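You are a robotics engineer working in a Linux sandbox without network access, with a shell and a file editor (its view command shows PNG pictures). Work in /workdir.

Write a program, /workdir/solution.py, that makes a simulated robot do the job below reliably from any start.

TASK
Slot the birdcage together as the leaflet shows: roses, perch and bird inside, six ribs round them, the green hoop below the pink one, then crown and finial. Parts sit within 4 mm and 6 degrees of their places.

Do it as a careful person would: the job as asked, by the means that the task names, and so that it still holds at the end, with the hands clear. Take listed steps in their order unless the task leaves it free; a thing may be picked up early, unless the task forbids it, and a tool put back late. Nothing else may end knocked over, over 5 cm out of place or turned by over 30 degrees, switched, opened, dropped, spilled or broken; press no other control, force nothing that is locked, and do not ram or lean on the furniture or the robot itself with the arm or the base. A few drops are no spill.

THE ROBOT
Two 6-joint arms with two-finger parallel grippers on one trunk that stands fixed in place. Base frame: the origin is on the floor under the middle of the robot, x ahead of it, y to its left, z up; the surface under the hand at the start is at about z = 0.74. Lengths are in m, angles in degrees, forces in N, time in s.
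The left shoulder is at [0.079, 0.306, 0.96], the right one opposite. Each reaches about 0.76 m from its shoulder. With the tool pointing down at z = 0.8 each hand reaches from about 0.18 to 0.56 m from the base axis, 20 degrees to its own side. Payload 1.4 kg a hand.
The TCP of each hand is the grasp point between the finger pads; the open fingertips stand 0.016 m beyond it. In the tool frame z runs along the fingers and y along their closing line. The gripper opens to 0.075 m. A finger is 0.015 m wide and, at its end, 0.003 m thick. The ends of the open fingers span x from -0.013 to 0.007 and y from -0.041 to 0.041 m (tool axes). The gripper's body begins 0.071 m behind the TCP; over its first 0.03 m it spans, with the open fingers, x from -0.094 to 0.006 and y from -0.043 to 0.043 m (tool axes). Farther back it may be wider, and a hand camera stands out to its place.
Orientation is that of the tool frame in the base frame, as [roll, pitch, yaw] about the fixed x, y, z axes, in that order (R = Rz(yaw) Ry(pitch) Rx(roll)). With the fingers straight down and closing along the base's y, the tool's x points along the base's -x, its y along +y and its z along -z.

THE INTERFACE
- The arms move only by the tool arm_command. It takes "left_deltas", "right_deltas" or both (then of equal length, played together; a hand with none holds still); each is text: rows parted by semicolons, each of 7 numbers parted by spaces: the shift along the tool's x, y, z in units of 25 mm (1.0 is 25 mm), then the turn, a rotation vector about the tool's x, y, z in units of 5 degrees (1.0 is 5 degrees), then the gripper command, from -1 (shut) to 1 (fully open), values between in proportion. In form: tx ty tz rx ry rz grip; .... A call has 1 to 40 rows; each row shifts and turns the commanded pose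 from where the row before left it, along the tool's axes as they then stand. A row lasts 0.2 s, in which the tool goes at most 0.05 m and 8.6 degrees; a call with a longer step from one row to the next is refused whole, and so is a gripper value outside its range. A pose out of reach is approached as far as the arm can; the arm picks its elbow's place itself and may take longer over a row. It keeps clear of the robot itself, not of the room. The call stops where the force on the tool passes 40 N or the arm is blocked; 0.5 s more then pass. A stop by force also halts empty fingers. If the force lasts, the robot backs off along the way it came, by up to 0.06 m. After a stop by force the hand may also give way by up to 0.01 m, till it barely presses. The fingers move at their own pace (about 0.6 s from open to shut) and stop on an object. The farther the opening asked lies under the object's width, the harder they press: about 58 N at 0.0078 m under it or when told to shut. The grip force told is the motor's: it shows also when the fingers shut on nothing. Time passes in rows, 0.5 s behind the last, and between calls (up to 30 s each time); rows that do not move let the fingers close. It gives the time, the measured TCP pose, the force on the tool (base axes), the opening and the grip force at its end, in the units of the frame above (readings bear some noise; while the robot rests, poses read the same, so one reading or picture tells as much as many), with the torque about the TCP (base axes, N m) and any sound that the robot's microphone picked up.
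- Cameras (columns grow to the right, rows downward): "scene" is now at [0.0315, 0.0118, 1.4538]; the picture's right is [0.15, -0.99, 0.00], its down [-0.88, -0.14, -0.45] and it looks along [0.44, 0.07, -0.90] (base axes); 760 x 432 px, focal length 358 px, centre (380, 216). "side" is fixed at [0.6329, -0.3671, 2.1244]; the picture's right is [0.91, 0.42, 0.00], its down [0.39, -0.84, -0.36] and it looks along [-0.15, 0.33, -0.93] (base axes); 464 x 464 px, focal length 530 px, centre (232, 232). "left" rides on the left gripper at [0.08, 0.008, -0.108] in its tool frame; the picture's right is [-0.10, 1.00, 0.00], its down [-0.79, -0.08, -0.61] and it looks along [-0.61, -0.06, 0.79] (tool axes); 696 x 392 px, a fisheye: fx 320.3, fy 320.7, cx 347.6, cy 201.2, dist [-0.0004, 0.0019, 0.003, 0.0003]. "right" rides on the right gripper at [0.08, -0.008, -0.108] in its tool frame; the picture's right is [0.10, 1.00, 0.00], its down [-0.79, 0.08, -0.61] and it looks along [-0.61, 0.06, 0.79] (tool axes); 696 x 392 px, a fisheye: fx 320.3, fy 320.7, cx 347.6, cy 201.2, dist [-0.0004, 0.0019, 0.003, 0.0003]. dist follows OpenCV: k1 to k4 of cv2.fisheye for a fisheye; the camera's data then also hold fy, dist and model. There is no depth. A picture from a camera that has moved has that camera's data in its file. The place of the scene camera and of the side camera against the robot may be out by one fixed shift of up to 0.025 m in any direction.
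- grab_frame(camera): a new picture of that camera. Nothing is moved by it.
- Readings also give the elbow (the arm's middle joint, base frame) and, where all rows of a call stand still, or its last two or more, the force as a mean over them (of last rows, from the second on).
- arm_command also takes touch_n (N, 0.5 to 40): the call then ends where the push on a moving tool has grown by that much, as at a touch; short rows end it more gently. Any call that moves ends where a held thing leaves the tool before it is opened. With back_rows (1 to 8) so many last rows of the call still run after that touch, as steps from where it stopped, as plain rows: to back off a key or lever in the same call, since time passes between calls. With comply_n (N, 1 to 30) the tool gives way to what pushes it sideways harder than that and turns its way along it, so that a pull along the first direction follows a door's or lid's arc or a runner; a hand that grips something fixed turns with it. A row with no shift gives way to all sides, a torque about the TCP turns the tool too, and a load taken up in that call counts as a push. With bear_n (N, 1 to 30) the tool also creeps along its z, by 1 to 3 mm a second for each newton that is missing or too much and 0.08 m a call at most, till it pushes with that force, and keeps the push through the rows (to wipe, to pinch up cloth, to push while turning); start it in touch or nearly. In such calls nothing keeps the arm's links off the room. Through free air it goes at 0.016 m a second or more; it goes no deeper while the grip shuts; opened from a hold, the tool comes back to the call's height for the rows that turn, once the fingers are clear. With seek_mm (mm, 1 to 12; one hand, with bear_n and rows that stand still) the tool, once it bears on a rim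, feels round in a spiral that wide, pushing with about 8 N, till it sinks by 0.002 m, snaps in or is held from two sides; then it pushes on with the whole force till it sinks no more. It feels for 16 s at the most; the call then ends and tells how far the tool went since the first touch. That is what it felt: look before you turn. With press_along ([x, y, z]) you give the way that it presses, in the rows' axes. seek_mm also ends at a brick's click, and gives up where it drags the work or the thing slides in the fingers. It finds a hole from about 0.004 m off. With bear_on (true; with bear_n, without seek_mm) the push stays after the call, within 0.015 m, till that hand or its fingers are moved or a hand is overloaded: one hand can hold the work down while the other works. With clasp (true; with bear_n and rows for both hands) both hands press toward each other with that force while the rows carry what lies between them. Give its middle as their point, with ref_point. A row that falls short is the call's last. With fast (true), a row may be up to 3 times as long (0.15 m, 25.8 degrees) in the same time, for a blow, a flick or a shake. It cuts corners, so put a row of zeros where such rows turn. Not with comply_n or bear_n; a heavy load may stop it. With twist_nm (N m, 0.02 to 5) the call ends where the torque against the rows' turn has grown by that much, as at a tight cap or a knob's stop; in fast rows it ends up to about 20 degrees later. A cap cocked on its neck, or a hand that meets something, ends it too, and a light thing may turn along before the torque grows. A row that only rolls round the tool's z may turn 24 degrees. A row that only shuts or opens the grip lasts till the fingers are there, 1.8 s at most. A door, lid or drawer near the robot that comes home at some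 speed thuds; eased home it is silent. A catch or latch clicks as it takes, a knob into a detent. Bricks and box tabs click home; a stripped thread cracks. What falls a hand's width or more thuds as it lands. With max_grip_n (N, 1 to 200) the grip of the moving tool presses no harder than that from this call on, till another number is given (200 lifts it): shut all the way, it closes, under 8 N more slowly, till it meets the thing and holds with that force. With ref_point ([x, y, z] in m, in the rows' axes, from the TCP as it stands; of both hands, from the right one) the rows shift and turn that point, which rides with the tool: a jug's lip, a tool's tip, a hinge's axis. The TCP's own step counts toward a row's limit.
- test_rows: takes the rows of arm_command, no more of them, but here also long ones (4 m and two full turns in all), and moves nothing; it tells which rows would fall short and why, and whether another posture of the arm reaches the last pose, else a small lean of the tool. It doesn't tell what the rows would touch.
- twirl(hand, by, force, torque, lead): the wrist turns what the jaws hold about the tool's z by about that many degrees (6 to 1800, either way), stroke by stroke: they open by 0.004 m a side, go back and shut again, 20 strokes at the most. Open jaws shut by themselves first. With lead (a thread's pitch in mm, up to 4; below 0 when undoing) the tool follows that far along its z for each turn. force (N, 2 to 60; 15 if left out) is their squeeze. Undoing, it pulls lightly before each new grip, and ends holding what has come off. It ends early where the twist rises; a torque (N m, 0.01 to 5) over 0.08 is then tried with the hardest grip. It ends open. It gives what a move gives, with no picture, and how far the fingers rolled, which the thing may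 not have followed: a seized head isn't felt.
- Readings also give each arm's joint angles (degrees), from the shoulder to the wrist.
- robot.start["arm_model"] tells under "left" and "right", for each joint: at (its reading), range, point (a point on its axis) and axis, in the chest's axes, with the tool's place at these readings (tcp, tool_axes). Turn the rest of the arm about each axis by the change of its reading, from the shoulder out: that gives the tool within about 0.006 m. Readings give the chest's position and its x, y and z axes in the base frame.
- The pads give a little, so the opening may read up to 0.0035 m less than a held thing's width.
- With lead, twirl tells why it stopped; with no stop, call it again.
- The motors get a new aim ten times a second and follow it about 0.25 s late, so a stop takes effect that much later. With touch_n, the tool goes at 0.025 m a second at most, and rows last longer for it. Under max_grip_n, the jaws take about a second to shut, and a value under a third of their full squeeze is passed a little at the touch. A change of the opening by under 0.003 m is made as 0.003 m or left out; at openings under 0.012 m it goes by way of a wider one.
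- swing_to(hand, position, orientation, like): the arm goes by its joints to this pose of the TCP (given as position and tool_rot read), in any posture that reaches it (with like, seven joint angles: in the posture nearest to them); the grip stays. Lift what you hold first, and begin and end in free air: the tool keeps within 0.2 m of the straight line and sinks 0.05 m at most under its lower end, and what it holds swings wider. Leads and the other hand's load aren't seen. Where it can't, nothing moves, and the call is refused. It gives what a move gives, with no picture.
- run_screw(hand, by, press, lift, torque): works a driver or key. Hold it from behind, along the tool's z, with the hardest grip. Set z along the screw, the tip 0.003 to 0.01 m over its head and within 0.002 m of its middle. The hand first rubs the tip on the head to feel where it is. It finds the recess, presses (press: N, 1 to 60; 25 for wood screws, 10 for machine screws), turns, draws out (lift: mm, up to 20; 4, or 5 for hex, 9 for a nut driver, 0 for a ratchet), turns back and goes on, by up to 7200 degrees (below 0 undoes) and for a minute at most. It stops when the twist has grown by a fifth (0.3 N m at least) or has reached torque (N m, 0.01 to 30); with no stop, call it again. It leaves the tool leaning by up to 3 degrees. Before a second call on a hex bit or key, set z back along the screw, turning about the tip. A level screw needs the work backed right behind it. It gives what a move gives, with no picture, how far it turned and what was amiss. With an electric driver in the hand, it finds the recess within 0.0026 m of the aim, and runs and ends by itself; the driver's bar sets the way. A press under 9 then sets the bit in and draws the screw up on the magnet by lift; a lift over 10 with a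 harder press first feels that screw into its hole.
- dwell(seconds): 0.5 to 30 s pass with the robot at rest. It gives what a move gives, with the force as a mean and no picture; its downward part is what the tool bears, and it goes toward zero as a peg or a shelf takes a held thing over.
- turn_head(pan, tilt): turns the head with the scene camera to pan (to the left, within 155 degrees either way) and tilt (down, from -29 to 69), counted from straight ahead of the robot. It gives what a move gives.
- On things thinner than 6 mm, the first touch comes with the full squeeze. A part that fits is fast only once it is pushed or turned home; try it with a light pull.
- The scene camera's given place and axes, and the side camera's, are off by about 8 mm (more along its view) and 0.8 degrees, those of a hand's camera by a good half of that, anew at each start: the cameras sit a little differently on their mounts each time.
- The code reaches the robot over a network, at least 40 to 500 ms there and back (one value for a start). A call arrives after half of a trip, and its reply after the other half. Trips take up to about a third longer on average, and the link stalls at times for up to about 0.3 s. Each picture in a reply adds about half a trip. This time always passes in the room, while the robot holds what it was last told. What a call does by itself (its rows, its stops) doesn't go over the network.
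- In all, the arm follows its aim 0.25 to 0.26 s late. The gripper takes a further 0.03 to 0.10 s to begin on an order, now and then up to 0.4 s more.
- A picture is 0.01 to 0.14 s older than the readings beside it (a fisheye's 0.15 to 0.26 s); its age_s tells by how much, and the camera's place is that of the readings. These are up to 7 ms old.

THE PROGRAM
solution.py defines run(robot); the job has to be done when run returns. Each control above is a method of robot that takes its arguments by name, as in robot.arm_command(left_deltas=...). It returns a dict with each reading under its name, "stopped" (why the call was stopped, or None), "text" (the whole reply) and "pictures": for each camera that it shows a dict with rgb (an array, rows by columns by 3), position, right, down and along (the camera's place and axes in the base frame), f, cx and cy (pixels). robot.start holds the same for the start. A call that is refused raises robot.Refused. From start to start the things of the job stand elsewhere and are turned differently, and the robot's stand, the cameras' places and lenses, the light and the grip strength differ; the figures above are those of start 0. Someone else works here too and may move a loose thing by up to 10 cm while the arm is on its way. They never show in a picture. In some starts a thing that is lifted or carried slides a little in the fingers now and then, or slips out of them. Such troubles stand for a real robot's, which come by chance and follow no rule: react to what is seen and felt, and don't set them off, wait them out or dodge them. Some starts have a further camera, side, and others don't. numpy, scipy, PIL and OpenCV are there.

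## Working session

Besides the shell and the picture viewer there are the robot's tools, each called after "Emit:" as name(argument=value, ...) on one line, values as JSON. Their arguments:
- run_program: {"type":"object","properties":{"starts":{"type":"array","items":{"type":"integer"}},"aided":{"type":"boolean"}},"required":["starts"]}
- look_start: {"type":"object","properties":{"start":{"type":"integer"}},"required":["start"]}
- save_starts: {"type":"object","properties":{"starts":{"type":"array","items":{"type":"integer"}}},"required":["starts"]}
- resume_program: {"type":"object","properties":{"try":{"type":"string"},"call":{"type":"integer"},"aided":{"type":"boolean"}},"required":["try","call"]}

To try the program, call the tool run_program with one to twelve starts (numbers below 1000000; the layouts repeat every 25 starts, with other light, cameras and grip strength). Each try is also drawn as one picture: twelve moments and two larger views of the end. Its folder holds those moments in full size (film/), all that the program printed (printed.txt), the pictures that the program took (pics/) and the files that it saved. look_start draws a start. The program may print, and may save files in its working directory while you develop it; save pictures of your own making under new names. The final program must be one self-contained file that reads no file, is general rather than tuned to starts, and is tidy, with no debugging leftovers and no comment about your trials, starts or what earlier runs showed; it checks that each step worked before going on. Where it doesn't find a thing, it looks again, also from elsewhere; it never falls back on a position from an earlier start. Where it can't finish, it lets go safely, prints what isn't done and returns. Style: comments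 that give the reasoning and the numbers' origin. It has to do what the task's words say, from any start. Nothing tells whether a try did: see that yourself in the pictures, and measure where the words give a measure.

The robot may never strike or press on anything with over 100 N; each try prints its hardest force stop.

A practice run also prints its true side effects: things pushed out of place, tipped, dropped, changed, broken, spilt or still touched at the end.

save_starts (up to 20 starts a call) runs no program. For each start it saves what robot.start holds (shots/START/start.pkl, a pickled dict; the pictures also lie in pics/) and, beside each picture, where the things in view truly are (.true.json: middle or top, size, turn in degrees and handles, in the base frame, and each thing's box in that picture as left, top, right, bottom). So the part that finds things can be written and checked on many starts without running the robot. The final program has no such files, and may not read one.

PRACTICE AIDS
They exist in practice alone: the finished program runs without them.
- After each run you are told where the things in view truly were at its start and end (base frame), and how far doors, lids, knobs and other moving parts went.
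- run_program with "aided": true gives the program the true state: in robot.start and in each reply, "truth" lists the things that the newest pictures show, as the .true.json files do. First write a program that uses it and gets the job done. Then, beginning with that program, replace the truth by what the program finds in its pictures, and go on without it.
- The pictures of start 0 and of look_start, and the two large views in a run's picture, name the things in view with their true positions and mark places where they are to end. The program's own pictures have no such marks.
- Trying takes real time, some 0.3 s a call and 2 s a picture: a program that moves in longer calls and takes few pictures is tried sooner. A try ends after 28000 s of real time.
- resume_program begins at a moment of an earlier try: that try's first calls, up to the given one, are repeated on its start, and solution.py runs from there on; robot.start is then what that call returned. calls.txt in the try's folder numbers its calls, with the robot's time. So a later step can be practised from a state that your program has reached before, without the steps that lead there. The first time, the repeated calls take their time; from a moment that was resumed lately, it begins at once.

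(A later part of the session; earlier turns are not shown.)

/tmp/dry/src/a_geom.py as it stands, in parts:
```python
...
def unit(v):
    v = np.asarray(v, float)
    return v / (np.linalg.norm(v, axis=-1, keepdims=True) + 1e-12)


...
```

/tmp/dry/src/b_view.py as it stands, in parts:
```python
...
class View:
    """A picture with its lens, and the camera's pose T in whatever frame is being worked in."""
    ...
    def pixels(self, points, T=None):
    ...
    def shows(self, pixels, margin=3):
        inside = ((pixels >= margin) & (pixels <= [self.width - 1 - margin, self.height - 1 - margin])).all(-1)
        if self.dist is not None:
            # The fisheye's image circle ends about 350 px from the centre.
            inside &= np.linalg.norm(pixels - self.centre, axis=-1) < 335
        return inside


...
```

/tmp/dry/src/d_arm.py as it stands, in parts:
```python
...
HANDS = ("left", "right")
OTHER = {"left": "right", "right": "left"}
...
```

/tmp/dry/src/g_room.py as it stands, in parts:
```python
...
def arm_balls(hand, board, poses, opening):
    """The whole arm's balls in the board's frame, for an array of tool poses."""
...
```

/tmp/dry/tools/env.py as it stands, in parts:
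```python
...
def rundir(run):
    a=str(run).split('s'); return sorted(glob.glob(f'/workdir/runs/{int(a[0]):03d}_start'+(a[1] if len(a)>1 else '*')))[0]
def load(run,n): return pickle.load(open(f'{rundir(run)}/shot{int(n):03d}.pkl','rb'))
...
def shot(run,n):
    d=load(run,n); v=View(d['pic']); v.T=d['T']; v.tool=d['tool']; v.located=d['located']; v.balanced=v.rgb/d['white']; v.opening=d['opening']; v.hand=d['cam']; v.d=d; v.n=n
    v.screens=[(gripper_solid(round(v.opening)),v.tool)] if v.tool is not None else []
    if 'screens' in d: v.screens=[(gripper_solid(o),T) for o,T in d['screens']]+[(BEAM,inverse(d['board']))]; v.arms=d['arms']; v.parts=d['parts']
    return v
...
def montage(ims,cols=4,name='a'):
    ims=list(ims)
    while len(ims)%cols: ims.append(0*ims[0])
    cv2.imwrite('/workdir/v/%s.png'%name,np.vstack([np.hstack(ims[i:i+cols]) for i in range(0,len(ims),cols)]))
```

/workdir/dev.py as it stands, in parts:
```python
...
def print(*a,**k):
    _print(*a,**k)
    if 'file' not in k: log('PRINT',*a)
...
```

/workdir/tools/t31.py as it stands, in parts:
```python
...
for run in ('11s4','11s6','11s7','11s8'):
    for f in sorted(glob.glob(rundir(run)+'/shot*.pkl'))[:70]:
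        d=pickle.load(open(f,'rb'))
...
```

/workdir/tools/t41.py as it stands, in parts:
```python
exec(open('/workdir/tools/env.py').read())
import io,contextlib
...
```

```bash
cd /workdir && for r in 015_start39 015_start42 011_start4; do echo $r; awk '/FILL 5/{f=1} /FILL 11/{f=0} f' runs/$r/log.txt | cut -c7-150 | sed 's/  */ /g' | grep -v "^ #[0-9]* shot.*\] $" | grep -v "^ #[0-9]* arm.*N $" | grep -v "pass_on\|=sight\|=watch" | sed 's/dP \[[^]]*\]//; s/pick rib at \[[^]]*\] tilt [0-9.]* yaw [-0-9.]*:/pick/' | grep -v "=measure.* tilt " ; done
```

```text
015_start39
FILL 5 rib [state 175] t=401
 pick l w12.5 @[2, 1, 60] 60/-90/r9 open 30.5 c1.8
 hand_over giver 75/-102/r0 [-138. -33. 124.] taker r w4 @[-5, 0, 99] 16/10/r2 open 22 c1.7 c5.7
 insert r w4 @[-5, 0, 98] 75/30/r-10 open 22 c1.3
 #198 shot 82 r NOT LOCATED 
 =measure sup 0.81  tip [ 2. -1.3] h 27.6 lean [ 0.2 -0.1 0.1]
 #203 shot 84 r NOT LOCATED 
 =measure sup 0.76  tip [-0.4 0.8] h 20.9 lean [ 0.2 0.1 -0.6]
 =measure sup 0.74  tip [0.6 2.1] h 0.9 lean [ 0.6 -0.2 -1.5]
 =verify rib off [0.5 1.9]
FILL 6 rib [state 211] t=504
 pick l w14 @[1, -9, 77] 75/-90/r10 open 32.0 c3.2
PRINT Trying again, as no clear way for the left hand
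 pick l w4 @[-32, 0, 151] 15/0/r-3 open 22.0 c2.5
 hand_over giver 75/-82/r0 [-83. -36. 174.] taker r w14 @[1, -9, 73] 4/16/r0 open 32 c3.7 c8.8
 insert r w14 @[1, -12, 73] 74/59/r-10 open 32 c1.1
 =measure sup 0.63  tip [-0.9 -1.1] h 26.9 lean [ 0.4 0.4 -0. ]
 =measure sup 0.64  tip [-0.5 -0.7] h 20.7 lean [-0.2 0.5 -0.2]
 =measure sup 0.66  tip [0.1 0.4] h 0.4 lean [-0.5 0.5 0.7]
 =verify rib off [0.8 1.4]
FILL 7 rib [state 246] t=597
 pick r w4 @[1, 0, 70] 45/0/r-7 open 22.0 c1.1
 insert r w4 @[1, 0, 70] 46/90/r-7 open 22 c1.2
 =measure sup 0.67  tip [ 1.5 -3.4] h 29.2 lean [-0.3 0.4 0.2]
 =measure sup 0.64  tip [ 0.3 -0.9] h 20.5 lean [0.1 0. 0. ]
 =measure sup 0.65  tip [0.3 0.2] h 0.4 lean [ 0.3 0.2 -0.1]
 =verify rib off [0.2 1.1]
FILL 8 rib [state 269] t=655
 pick r w4 @[-3, 0, 95] 45/0/r-7 open 22.0 c1.1
 insert r w4 @[-4, 0, 96] 46/31/r-7 open 22 c1.1
 =measure sup 0.73  tip [ 2.4 -2.8] h 29.8 lean [ 0.5 -1.1 -0.8]
 =measure sup 0.73  tip [0.2 0.4] h 20.8 lean [ 0.1 -0. 0.7]
 #286 arm r 21 {'touch_n': 10} F [-0. -1. 1.] w 3.1/57N stopped in row 21 (right hand): the force on the tool changed by as much as was ask
 =measure sup 0.64  tip [0.8 1.1] h 0.6 lean [0.2 0.1 0.9]
 =verify rib off [1.1 1.3]
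FILL 9 rib [state 292] t=708
 pick l w4 @[-1, 0, 70] 60/0/r-9 open 22.0 c1.1
 insert l w4 @[-1, 0, 68] 60/-30/r-9 open 22 c1.0
 =measure sup 0.82  tip [-2. -1.1] h 27.7 lean [0.1 0.2 0.4]
 =measure sup 0.77  tip [0.4 0.5] h 19.6 lean [-0. -0.1 0.1]
 #311 arm l 21 {'touch_n': 10} F [ 2. -1. -1.] w 3.1/56N stopped in row 16 (left hand): the force on the tool changed by as much as was aske
 =measure sup 0.79  tip [0.3 0.3] h 13.1 lean [0.7 0.4 0.1]
 =measure sup 0.76  tip [0.5 0.2] h -0.7 lean [-0.1 0. 0. ]
 =verify rib off [0.4 0.5]
FILL 10 rib [state 320] t=761
 pick l w4 @[1, 0, 70] 45/0/r-7 open 22.0 c0.9
 insert l w4 @[2, 0, 67] 45/-90/r-7 open 22 c1.1
 =measure sup 0.83  tip [0.9 1.1] h 28.5 lean [ 0.6 -0.5 0.9]
 =measure sup 0.72  tip [-0.9 -1.2] h 21.1 lean [ 0.1 -0.1 -0.1]
 =measure sup 0.74  tip [ 0.5 -0.2] h 20.8 lean [-0.3 0.1 -0.1]
 =measure sup 0.65  tip [-0.1 -0.9] h 1.1 lean [-0.8 0.5 0. ]
 =verify rib off [1.2 1.1]
015_start42
FILL 5 rib [state 169] t=334
 pick l w4 @[-1, 0, 70] 60/0/r-9 open 22.0 c1.3
 hand_over giver 75/-80/r-8 [-72. -48. 124.] taker r w4 @[-34, 0, 144] 43/55/r-5 open 22 c3.4 c6.6
 insert r w4 @[-31, 0, 145] 47/30/r-7 open 22 c0.9
 =measure sup 0.78  tip [12.5 8.3] h 26.6 lean [ 1.1 -2.1 0.6]
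 =measure sup 0.78  tip [ 0.7 -0.4] h 19.9 lean [-0.1 -0.1 -0.3]
 =measure sup 0.83  tip [1.7 0.8] h 1.2 lean [ 0.1 -0.4 -0.1]
 =verify rib off [1.6 0.4]
FILL 6 rib [state 203] t=410
 pick l w4 @[-32, 0, 151] 15/0/r-3 open 22.0 c2.7
 hand_over giver 75/-80/r0 [-127. -128. 84.] taker r w14 @[1, -9, 73] 4/17/r0 open 32 c3.6 c8.0
 insert r w14 @[2, -10, 74] 74/62/r-10 open 32 c1.0
 =measure sup 0.65  tip [-1.1 -3.4] h 27.0 lean [ 0.4 0.2 -0.8]
 =measure sup 0.62  tip [-1. 0.8] h 19.9 lean [-0.1 0.1 -0.6]
 =measure sup 0.59  tip [1.7 1.7] h 0.8 lean [-0. -0.5 -0.4]
 =verify rib off [2.3 0.3]
FILL 7 rib [state 240] t=493
 pick r w4 @[-1, 0, 70] 60/0/r-9 open 22.0 c1.0
 insert r w4 @[-2, 0, 70] 60/90/r-9 open 22 c1.1
 =measure sup 0.81  tip [ 0.4 -1.3] h 27.8 lean [-0.3 -0.3 -0.9]
 =measure sup 0.80  tip [ 0.4 -1. ] h 19.9 lean [-0.5 0.1 -0.2]
 =measure sup 0.67  tip [0.9 1.7] h 2.7 lean [ 0.4 0.2 -0.1]
 =measure sup 0.68  tip [0.9 2.1] h 0.8 lean [ 0.8 0.1 -0.1]
 =verify rib off [1.7 0.4]
FILL 8 rib [state 266] t=542
 pick r w4 @[-1, 0, 70] 60/0/r-9 open 22.0 c1.0
 insert r w4 @[-2, 0, 69] 60/29/r-9 open 22 c0.9
 =measure sup 0.83  tip [-3.6 -2.4] h 26.3 lean [-1. 1.3 -1.5]
 =measure sup 0.83  tip [ 0.5 -0.2] h 19.6 lean [ 0.2 -0.2 -0.2]
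 =measure sup 0.80  tip [2.3 2.4] h 1.6 lean [ 1.2 -0.3 -0.4]
 =measure sup 0.83  tip [ 0.4 -0.2] h 19.8 lean [-0.2 0.3 -0.2]
 =measure sup 0.79  tip [2.1 2.1] h -0.5 lean [ 0.4 -0.6 -0.1]
 =measure sup 0.79  tip [ 2.1 -1.8] h 22.0 lean [-0.3 -0.1 0.1]
 =measure sup 0.80  tip [ 1.2 -1.2] h 20.2 lean [ 0.2 -0.2 -0.1]
 #302 arm r 22 {'touch_n': 10} F [-1. -0. 0.] w 3.2/58N stopped in row 19 (right hand): the force on the tool changed by as much as was ask
 =measure sup 0.78  tip [1.1 1.3] h 11.5 lean [0.2 0.4 0.3]
 =measure sup 0.76  tip [0.5 0.8] h 3.0 lean [0.4 0. 0.6]
 =measure sup 0.77  tip [0.5 0.7] h 2.6 lean [0.3 0.1 0.5]
PRINT Trying again, as the rib doesn't go into its place
 insert r w4 @[-2, 0, 72] 62/31/r-9 open 22 c1.0
 =measure sup 0.85  tip [-1. -2.1] h 29.6 lean [-0.3 0.1 -0.2]
 =measure sup 0.86  tip [-1.3 1.1] h 20.4 lean [-0. 0.3 0.5]
 =measure sup 0.86  tip [0.5 0.1] h 21.2 lean [-0.1 -0. 0. ]
 =measure sup 0.77  tip [0.4 0.4] h 0.9 lean [ 0.3 -0.2 0.2]
 =verify rib off [0.8 0.8]
FILL 9 rib [state 331] t=641
 pick l w4 @[-1, 0, 70] 60/1/r-9 open 22.0 c1.2
 insert l w4 @[-1, 0, 71] 61/-30/r-9 open 22 c1.0
 =measure sup 0.82  tip [ 0.7 -1.5] h 28.0 lean [ 0. -0. 0.6]
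 =measure sup 0.78  tip [0.3 0.4] h 21.0 lean [-0. 0.1 0.2]
 =measure sup 0.76  tip [0.6 0.2] h -0.5 lean [-0.4 0. 0.3]
 =verify rib off [0.5 0.6]
FILL 10 rib [state 352] t=680
 pick l w4 @[1, 0, 70] 45/1/r-7 open 22.0 c0.9
 insert l w4 @[0, 0, 70] 45/-91/r-7 open 22 c1.1
 =measure sup 0.77  tip [1.7 2.4] h 30.1 lean [ 0.4 -0.2 0.4]
 =measure sup 0.72  tip [ 0.6 -0.9] h 20.4 lean [-0.2 -0.1 0.1]
 =measure sup 0.64  tip [ 0.4 -0.2] h 0.7 lean [ 0.1 -0.2 0.2]
 =verify rib off [1.1 1.1]
011_start4
FILL 5 rib [state 208] t=433
 pick l w4 @[3, 0, 74] 75/0/r-10 open 22.0 c1.8
 #214 shot 91 l NOT LOCATED 
 hand_over giver 75/-80/r-10 [-140. 35. 124.] taker r w4 @[-8, 0, 120] 45/99/r-7 open 22 c2.2 c5.9
 #224 shot 95 l NOT LOCATED 
 insert r w4 @[-8, 0, 120] 45/30/r-7 open 22 c0.9
 =measure sup 0.80  tip [0.9 1.3] h 29.3 lean [ 0.1 -0.7 0.6]
 =measure sup 0.77  tip [ 0.8 -1.1] h 20.1 lean [-0.1 -0.1 0.2]
 =measure sup 0.78  tip [ 0.4 -0.7] h 20.7 lean [-0.1 -0. 0. ]
 =measure sup 0.80  tip [ 0.4 -0. ] h -0.0 lean [ 0. -0. 0.1]
 =verify rib off [0.3 0.3]
FILL 6 rib [state 245] t=500
 pick l w4 @[-32, 0, 150] 30/-1/r-5 open 22.0 c2.3
 hand_over giver 75/-80/r0 [-195. -45. 124.] taker r w14 @[1, -9, 73] 8/25/r0 open 32 c3.6 c8.8
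 insert r w14 @[1, -11, 73] 74/60/r-10 open 32 c1.0
 =measure sup 0.64  tip [-1.9 0.3] h 26.6 lean [ 0.2 0.7 -0.4]
 =measure sup 0.67  tip [ 1.1 -0.4] h 20.5 lean [ 0. -0.2 -0.5]
 =measure sup 0.65  tip [-0.2 -0.1] h 20.0 lean [-0. -0. -0.]
 =measure sup 0.68  tip [0.1 0.6] h 0.3 lean [0.3 0. 0.2]
 =verify rib off [1. 0.6]
FILL 7 rib [state 283] t=594
 pick r w4 @[-1, 0, 70] 60/1/r-9 open 22.0 c1.0
 insert r w4 @[1, 0, 69] 60/90/r-9 open 22 c1.1
 =measure sup 0.79  tip [-0. -1.8] h 30.0 lean [-0.4 0.1 -0.8]
 =measure sup 0.79  tip [-0.1 -0. ] h 20.7 lean [ 0.3 0.1 -0.5]
 =measure sup 0.74  tip [ 0.6 -0.1] h -0.2 lean [ 0.4 0.1 -0.5]
 =verify rib off [0.6 0.9]
FILL 8 rib [state 305] t=645
 pick r w4 @[-6, 0, 96] 75/0/r-10 open 22.0 c1.0
 #313 shot 133 r NOT LOCATED 
 insert r w4 @[-6, 1, 97] 73/27/r-10 open 22 c1.0
 =measure sup 0.70  tip [-6.1 -6.6] h 29.0 lean [-2. 1.7 -1.6]
 =measure sup 0.77  tip [-1.1 -0.4] h 18.5 lean [ 0.3 0.3 -1.4]
 =measure sup 0.71  tip [1.1 0.8] h 20.9 lean [ 0.3 -0.4 0.1]
 =measure sup 0.72  tip [-0.3 -0.6] h 20.6 lean [-0. 0.2 -0.1]
 =measure sup 0.76  tip [0.7 0.7] h 0.1 lean [ 0.1 0.2 -0. ]
 =verify rib off [1.1 0.2]
FILL 9 rib [state 340] t=705
 pick l w4 @[-1, 0, 70] 60/0/r-9 open 22.0 c1.0
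 insert l w4 @[-1, 0, 70] 61/-30/r-9 open 22 c1.0
 =measure sup 0.79  tip [-1.1 0.6] h 24.0 lean [0.3 0.1 0.4]
 =measure sup 0.80  tip [1. 0.5] h 20.0 lean [-0. -0.3 0.3]
 =measure sup 0.77  tip [-0.4 -0.3] h 19.5 lean [-0.2 0.3 -0.1]
 =measure sup 0.76  tip [0.2 0.1] h -0.4 lean [-0.2 0.2 -0.1]
 =verify rib off [0.7 1.1]
FILL 10 rib [state 367] t=751
 pick l w4 @[-1, 0, 70] 60/0/r-9 open 22.0 c0.9
 insert l w4 @[-1, 0, 69] 60/-90/r-9 open 22 c1.1
 =measure sup 0.77  tip [-0.2 0.6] h 26.5 lean [0.5 0.3 0.5]
 =measure sup 0.80  tip [-0.2 -0.8] h 19.0 lean [ 0.1 -0. -0.1]
 =measure sup 0.76  tip [ 0.4 -0.7] h 0.8 lean [-0.4 0.2 0.1]
 =verify rib off [0.7 0.5]
```

```bash
cd /workdir && grep -h "PRINT" runs/01[1-5]_*/log.txt | cut -c7-110 | sort | uniq -c | sort -rn | head -40; grep -l "no longer\|has left" runs/01[0-5]_*/log.txt; awk '/FILL 11/{f=1} /FILL 12/{f=0} f' runs/015_start42/log.txt | cut -c7-170 | sed 's/  */ /g' | head -60
```

```text
     36 PRINT Trying again, as no clear way for the left hand
     16 PRINT Trying again, as the rose is no longer where it was
     15 PRINT Trying again, as the finial doesn't go into its place
     14 PRINT Trying again, as no bird is to be found
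     14 PRINT Trying again, as neither hand can get at the bird
      3 PRINT Trying again, as the rib doesn't go into its place
      2 PRINT the fingers shut to 1 mm on the bird
      2 PRINT Trying again, as neither hand can get at the finial
      2 PRINT The birdcage is together.
      2 PRINT Not in place: rib, rib, rib, rib, rib, green hoop, pink hoop, crown, finial
      2 PRINT Not in place: bird, rib, rib, rib, rib, rib, rib, green hoop, pink hoop, crown, finial
      1 PRINT Trying again, as the rose doesn't go into its place
      1 PRINT Trying again, as the right hand was stopped on its way: stopped in row 4 (right hand): the held th
      1 PRINT Trying again, as the rib is not to be seen in its place
      1 PRINT Trying again, as the rib is no longer where it was
      1 PRINT Trying again, as the rib doesn't come to stand over its place
      1 PRINT Trying again, as the pink hoop doesn't go into its place
      1 PRINT Trying again, as the perch is no longer where it was
      1 PRINT Trying again, as the perch doesn't go into its place
      1 PRINT Trying again, as the left hand was stopped on its way: stopped in row 32 (left hand): the arm was 
      1 PRINT Trying again, as the left hand was stopped on its way: stopped in row 19 (left hand): the arm was 
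      1 PRINT Trying again, as the finial is not to be seen in its place
      1 PRINT Trying again, as the fingers shut to 0 mm on the bird
      1 PRINT Trying again, as the bird sits 1 mm and 150 degrees off its place
      1 PRINT Trying again, as the bird sits 1 mm and 119 degrees off its place
      1 PRINT Trying again, as the bird is no longer where it was
      1 PRINT Not in place: rose, perch, bird, rib, rib, rib, rib, rib, rib, green hoop, pink hoop, crown, finia
      1 PRINT Not in place: finial
runs/011_start4/log.txt
runs/011_start7/log.txt
runs/011_start8/log.txt
runs/015_start36/log.txt
FILL 11 green hoop [state 375] t=716
 pick green hoop at [ 10.6 -187. 8.7] tilt 0.3 yaw -0.1: r w14 @[-95, 0, 5] 40/0/r-6 open 32 c2.4
 #376 arm r 8 F [ 0. -0. 1.] w 32.0/0N 
 #377 shot 162 r [-0.6 1.6 -0.2 0.2 0.3 0.5] 
 =sight True [ 10.1 -187.1 8.3] tilt 0.1 yaw -0.4
 #378 arm r 8 {'touch_n': 10} F [-1. 0. 1.] w 32.0/0N 
 #379 arm r 1 F [-2. -1. 0.] w 32.0/0N 
 #380 arm r 1 {'max_grip_n': 200} F [0. 0. 1.] w 14.8/58N 
 #381 arm r 4 F [-0. -0. -2.] w 14.8/58N 
 #382 shot 163 r [ 0.5 -1.8 -0.2 -0. -0. -0.3] 
 =measure sup 0.83 dP [ 0.4 1.8 -0.4 -0.7 0.2 -0.7] [ 8.5 -187.6 36.6] tilt 0.2 yaw 0.2
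 pass_on [state 382] t=727
 insert r w15 @[-94, 0, 4] 40/-1/r-6 open 33 c1.3
 #383 arm l 22 F [-0. -0. -1.] w 22.0/0N 
 #384 arm r 12 F [-0. 0. -1.] w 0.0/43N stopped in row 4 (right hand): the held thing left the tool; the commanded pose is now the measured one
PRINT Trying again, as the right hand was stopped on its way: stopped in row 4 (right hand): the held thing left the tool; the commanded pose is now the measured on
 #385 arm r 1 {'max_grip_n': 200} F [-0. -0. 0.] w 20.2/0N 
 search green hoop
 #386 arm r 7 F [-2. 1. -1.] w 20.2/0N 
 #387 shot 164 l [-0.7 -1. 1. 0.2 -0.3 -0. ] 
 #388 shot 165 r [ 0.4 0.7 2. -0. -0.4 -0.2] 
 #389 shot 166 s 
 =search lost []
 pick green hoop at [ -10.4 -185.5 7.5] tilt 4.3 yaw 0.1: r w14 @[-91, 0, 6] 19/1/r-3 open 32 c1.5
 #390 arm r 13 F [-1. -1. -0.] w 32.0/0N 
 #391 shot 167 r [ 0.8 1.6 1.1 0.1 -0.1 0.1] 
 =sight True [ -11.1 -185.3 5.7] tilt 3.2 yaw 0.9
 #392 arm r 1 F [2. 1. 0.] w 32.0/0N 
 #393 arm r 8 {'touch_n': 10} F [-2. -0. 1.] w 32.0/0N 
 #394 arm r 1 F [-2. -0. -0.] w 32.0/0N 
 #395 arm r 1 {'max_grip_n': 200} F [2. 0. 2.] w 14.8/58N 
 #396 arm r 4 F [ 0. -1. -0.] w 14.8/58N 
 #397 shot 168 r [ 0.1 -0.5 -0.8 -0.1 0.1 -0.1] 
 =measure sup 0.87 dP [-0.4 0.4 0.2 0.1 0.4 0.2] [ -11.1 -185.5 34.1] tilt 2.7 yaw 0.6
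 pass_on [state 397] t=758
 hand_over giver 15/60/r0 [ -72. -128. 124.] taker l w14 @[-96, 0, 3] 55/-19/r-8 open 32 c1.8 c5.3
 #398 arm r 6 F [ 0. 1. -1.] w 14.8/58N 
 #399 arm l 17 F [-1. -0. 1.] w 32.0/0N 
 #400 shot 169 r [ 1.2 -0.9 0.4 -0. -0.2 -0.1] 
 #401 shot 170 l [-0.9 -0.1 -0.2 -0. 0.1 -0. ] 
 =measure sup 0.89 dP [-0.2 -0.5 0.7 -0.6 -0.3 -0.2] [-149.2 -89.5 135.3] tilt 20.9 yaw -25.1 axis -71
 #402 arm l 1 F [0. 1. 2.] w 32.0/0N 
 #403 arm l 8 {'touch_n': 10} F [-1. 1. 1.] w 32.0/0N 
 #404 arm l 1 F [-0. 2. -1.] w 32.0/0N 
 #405 arm l 1 {'max_grip_n': 200} F [-0. 1. 0.] w 14.4/58N 
 #406 arm r 1 {'max_grip_n': 200} F [ 2. -0. 0.] w 32.8/0N 
 #407 arm r 4 F [ 0. 0. -1.] w 32.8/0N 
 #408 shot 171 l [ 0.3 -0. 0.2 0. 0. 0.1] 
 #409 shot 172 r [-0.4 1. -0. 0. 0. 0.1] 
 =measure sup 0.87 dP [-0.6 0.4 0.9 -0.4 0. -0.3] [-148.5 -88.3 135.9] tilt 20.9 yaw -24.4 axis -71
 #410 arm r 8 F [ 2. -0. 1.] w 32.8/0N 
 pass_on [state 410] t=781
 insert l w14 @[-97, 0, 3] 70/0/r-9 open 32 c1.4
 #411 arm l 7 F [-1. 2. -0.] w 14.4/58N 
 #412 arm r 20 F [-1. -1. -0.] w 32.8/0N 
 =watch True 48/75/r-7 [ -37. -111. 208.]
 #413 shot 173 l NOT LOCATED 
 #414 shot 174 r [ 1.1 -0.7 0.9 -0.1 -0. 0. ] 
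 =measure sup 0.87 dP [ 0.4 -0.4 -0.6 0.2 -0. 0.2] tip [-0.7 2. ] h 143.6 lean [0.2 0.1 0.2]
 #415 arm l 10 {'touch_n': 10} F [ 0. 0. -0.] w 14.4/58N 
```

```bash
cd /workdir && cat > /tmp/a.py <<'E'
exec(open('/workdir/tools/env.py').read())
ims=[]
def draw(v,hands,board,tools,ops):
    im=np.uint8(255*(v.rgb[:,:,::-1]/255.)**.55).copy(); im=cv2.resize(im,None,fx=2,fy=2,interpolation=cv2.INTER_CUBIC)
    for h,T,o in zip(hands,tools,ops):
        c,r=arm_balls(h,board,T[None],o); c=c[0]; m=np.zeros(im.shape[:2],np.uint8)
        for p,q in zip(c,r):
            d=p-v.T[:3,3]; L=np.linalg.norm(d)
            if L<q+5 or d@v.T[:3,2]<0: continue
            a=unit(np.cross(d,[.3,.5,.8])); b=unit(np.cross(d,a)); k=q/np.sqrt(1-(q/L)**2)
            ring=p+k*(np.outer(np.cos(np.arange(24)*np.pi/12),a)+np.outer(np.sin(np.arange(24)*np.pi/12),b))
            cv2.fillPoly(m,[np.int32(np.clip(v.pixels(ring)*2+.5,-3000,3000))],255)
        cv2.drawContours(im,cv2.findContours(m,cv2.RETR_LIST,cv2.CHAIN_APPROX_NONE)[0],-1,(0,255,255),1)
    return im
for a in sys.argv[1:]:
    run,n=a.split(':'); v=shot(run,int(n)); d=v.d
    hs=[h for h in HANDS if h!=v.hand]; S=[d['screens'][HANDS.index(h)] for h in hs]
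    im=draw(v,hs,d['board'],[s[1] for s in S],[s[0] for s in S])
    if v.hand in HANDS: im=im[::-1,::-1]
    im=cv2.resize(np.ascontiguousarray(im),(870,490),interpolation=cv2.INTER_AREA); ims.append(im)
montage(ims,2)
E
cp /tmp/a.py tools/t43.py; python - <<'E'
exec(open('/workdir/tools/env.py').read())
# find shots in which the other arm's wrist is in plain view
for run in ('15s39','15s42','15s36'):
    for f in sorted(glob.glob(rundir(run)+'/shot*.pkl')):
        n=int(f[-7:-4]); d=pickle.load(open(f,'rb'))
        if d['cam']=='scene' or not d['located']: continue
        v=View(d['pic']); v.T=d['T']; h=OTHER[d['cam']]; c,r=arm_balls(h,d['board'],d['screens'][HANDS.index(h)][1][None],20)
        p=v.pixels(c[0,-2:]); 
        if v.shows(p,60).all() and ((c[0,-2:]-v.T[:3,3])@v.T[:3,2]>100).all(): print(run,n,p.round().tolist(),np.linalg.norm(c[0,-1]-v.T[:3,3]).round())
E
```

```text
15s39 45 [[142.0, 326.0], [239.0, 324.0]] 251.0
15s39 51 [[180.0, 268.0], [168.0, 234.0]] 248.0
15s39 53 [[183.0, 254.0], [174.0, 225.0]] 259.0
15s39 55 [[185.0, 250.0], [176.0, 224.0]] 260.0
15s39 57 [[186.0, 241.0], [178.0, 216.0]] 261.0
15s39 59 [[181.0, 248.0], [170.0, 217.0]] 254.0
15s39 61 [[181.0, 246.0], [171.0, 216.0]] 254.0
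15s39 63 [[183.0, 235.0], [174.0, 203.0]] 256.0
15s39 65 [[163.0, 253.0], [140.0, 219.0]] 273.0
15s39 101 [[163.0, 322.0], [247.0, 323.0]] 336.0
15s39 159 [[179.0, 311.0], [201.0, 274.0]] 260.0
15s39 177 [[374.0, 325.0], [409.0, 271.0]] 376.0
15s39 179 [[378.0, 302.0], [410.0, 245.0]] 383.0
15s39 181 [[378.0, 303.0], [410.0, 246.0]] 385.0
15s39 183 [[377.0, 293.0], [409.0, 235.0]] 383.0
15s39 185 [[381.0, 312.0], [411.0, 257.0]] 402.0
15s42 7 [[289.0, 329.0], [354.0, 246.0]] 242.0
15s42 9 [[286.0, 312.0], [351.0, 228.0]] 242.0
15s42 11 [[285.0, 299.0], [350.0, 214.0]] 243.0
15s42 13 [[269.0, 328.0], [333.0, 234.0]] 219.0
15s42 58 [[501.0, 127.0], [423.0, 124.0]] 347.0
15s42 61 [[490.0, 120.0], [410.0, 106.0]] 342.0
15s42 73 [[356.0, 293.0], [298.0, 268.0]] 316.0
15s42 74 [[349.0, 324.0], [290.0, 302.0]] 328.0
15s42 95 [[171.0, 318.0], [248.0, 329.0]] 343.0
15s42 170 [[373.0, 330.0], [384.0, 268.0]] 433.0
15s42 176 [[601.0, 279.0], [615.0, 274.0]] 273.0
15s42 178 [[603.0, 266.0], [617.0, 257.0]] 272.0
15s42 180 [[604.0, 220.0], [617.0, 200.0]] 274.0
15s42 266 [[461.0, 331.0], [394.0, 321.0]] 280.0
15s42 270 [[460.0, 330.0], [391.0, 320.0]] 280.0
15s42 276 [[462.0, 329.0], [394.0, 320.0]] 280.0
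15s42 282 [[460.0, 329.0], [392.0, 320.0]] 283.0
15s42 286 [[463.0, 329.0], [395.0, 320.0]] 280.0
15s42 292 [[460.0, 328.0], [392.0, 319.0]] 284.0
15s42 296 [[461.0, 329.0], [393.0, 319.0]] 284.0
15s42 406 [[529.0, 320.0], [469.0, 275.0]] 287.0
15s42 408 [[529.0, 312.0], [469.0, 264.0]] 286.0
15s42 410 [[533.0, 303.0], [472.0, 258.0]] 285.0
15s42 412 [[528.0, 313.0], [468.0, 264.0]] 283.0
15s42 414 [[532.0, 305.0], [472.0, 259.0]] 284.0
15s42 416 [[527.0, 314.0], [467.0, 265.0]] 282.0
15s42 418 [[531.0, 304.0], [470.0, 257.0]] 282.0
15s42 420 [[525.0, 314.0], [465.0, 265.0]] 284.0
15s42 422 [[526.0, 313.0], [467.0, 265.0]] 284.0
15s42 424 [[530.0, 305.0], [470.0, 257.0]] 283.0
15s42 426 [[528.0, 315.0], [468.0, 266.0]] 282.0
15s42 428 [[530.0, 304.0], [469.0, 256.0]] 282.0
15s42 526 [[532.0, 330.0], [471.0, 286.0]] 276.0
15s42 528 [[528.0, 326.0], [465.0, 280.0]] 274.0
15s42 530 [[530.0, 316.0], [466.0, 273.0]] 275.0
15s42 532 [[529.0, 324.0], [467.0, 278.0]] 275.0
15s42 534 [[529.0, 325.0], [466.0, 279.0]] 274.0
15s42 536 [[532.0, 317.0], [469.0, 273.0]] 274.0
15s42 538 [[527.0, 327.0], [464.0, 281.0]] 273.0
15s42 540 [[531.0, 316.0], [468.0, 271.0]] 274.0
15s42 542 [[526.0, 325.0], [464.0, 280.0]] 277.0
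15s42 544 [[530.0, 315.0], [467.0, 272.0]] 277.0
15s42 546 [[527.0, 326.0], [464.0, 280.0]] 273.0
15s42 548 [[531.0, 316.0], [467.0, 270.0]] 273.0
15s36 9 [[260.0, 318.0], [318.0, 284.0]] 260.0
15s36 11 [[256.0, 317.0], [313.0, 283.0]] 254.0
15s36 13 [[254.0, 308.0], [312.0, 272.0]] 251.0
15s36 37 [[255.0, 331.0], [283.0, 321.0]] 272.0
15s36 39 [[256.0, 322.0], [283.0, 309.0]] 273.0
15s36 63 [[114.0, 301.0], [194.0, 328.0]] 273.0
15s36 65 [[111.0, 287.0], [190.0, 314.0]] 273.0
15s36 67 [[111.0, 272.0], [188.0, 302.0]] 274.0
15s36 69 [[109.0, 275.0], [186.0, 304.0]] 275.0
15s36 71 [[107.0, 272.0], [182.0, 304.0]] 277.0
15s36 73 [[107.0, 256.0], [180.0, 290.0]] 278.0
15s36 75 [[107.0, 252.0], [179.0, 286.0]] 280.0
15s36 77 [[107.0, 253.0], [179.0, 288.0]] 281.0
15s36 79 [[106.0, 253.0], [178.0, 288.0]] 281.0
15s36 85 [[117.0, 299.0], [198.0, 326.0]] 274.0
15s36 87 [[119.0, 289.0], [201.0, 314.0]] 270.0
15s36 89 [[119.0, 274.0], [201.0, 298.0]] 270.0
15s36 91 [[95.0, 280.0], [167.0, 304.0]] 289.0
15s36 109 [[378.0, 259.0], [307.0, 253.0]] 313.0
15s36 110 [[379.0, 292.0], [307.0, 285.0]] 326.0
15s36 246 [[331.0, 198.0], [390.0, 169.0]] 360.0
15s36 247 [[354.0, 246.0], [303.0, 247.0]] 387.0
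15s36 248 [[359.0, 251.0], [307.0, 249.0]] 392.0
15s36 249 [[321.0, 172.0], [385.0, 155.0]] 353.0
```

```bash
cd /workdir && ls && wc -l src/*.py
```

```text
__pycache__
build.py
dev.py
exp.py
exp_full.py
layouts
pics
plan2.py
runs
shots
solution.py
src
src_v1
start0
tools
v
xl.py
xp.py
    99 src/a_geom.py
    70 src/b_view.py
    82 src/c_board.py
   127 src/d_arm.py
   173 src/e_shapes.py
   256 src/f_fit.py
   152 src/g_room.py
   158 src/h_rig.py
   185 src/i_grasps.py
   175 src/j_find.py
   192 src/k_plan.py
   541 src/l_job.py
  2210 total
```

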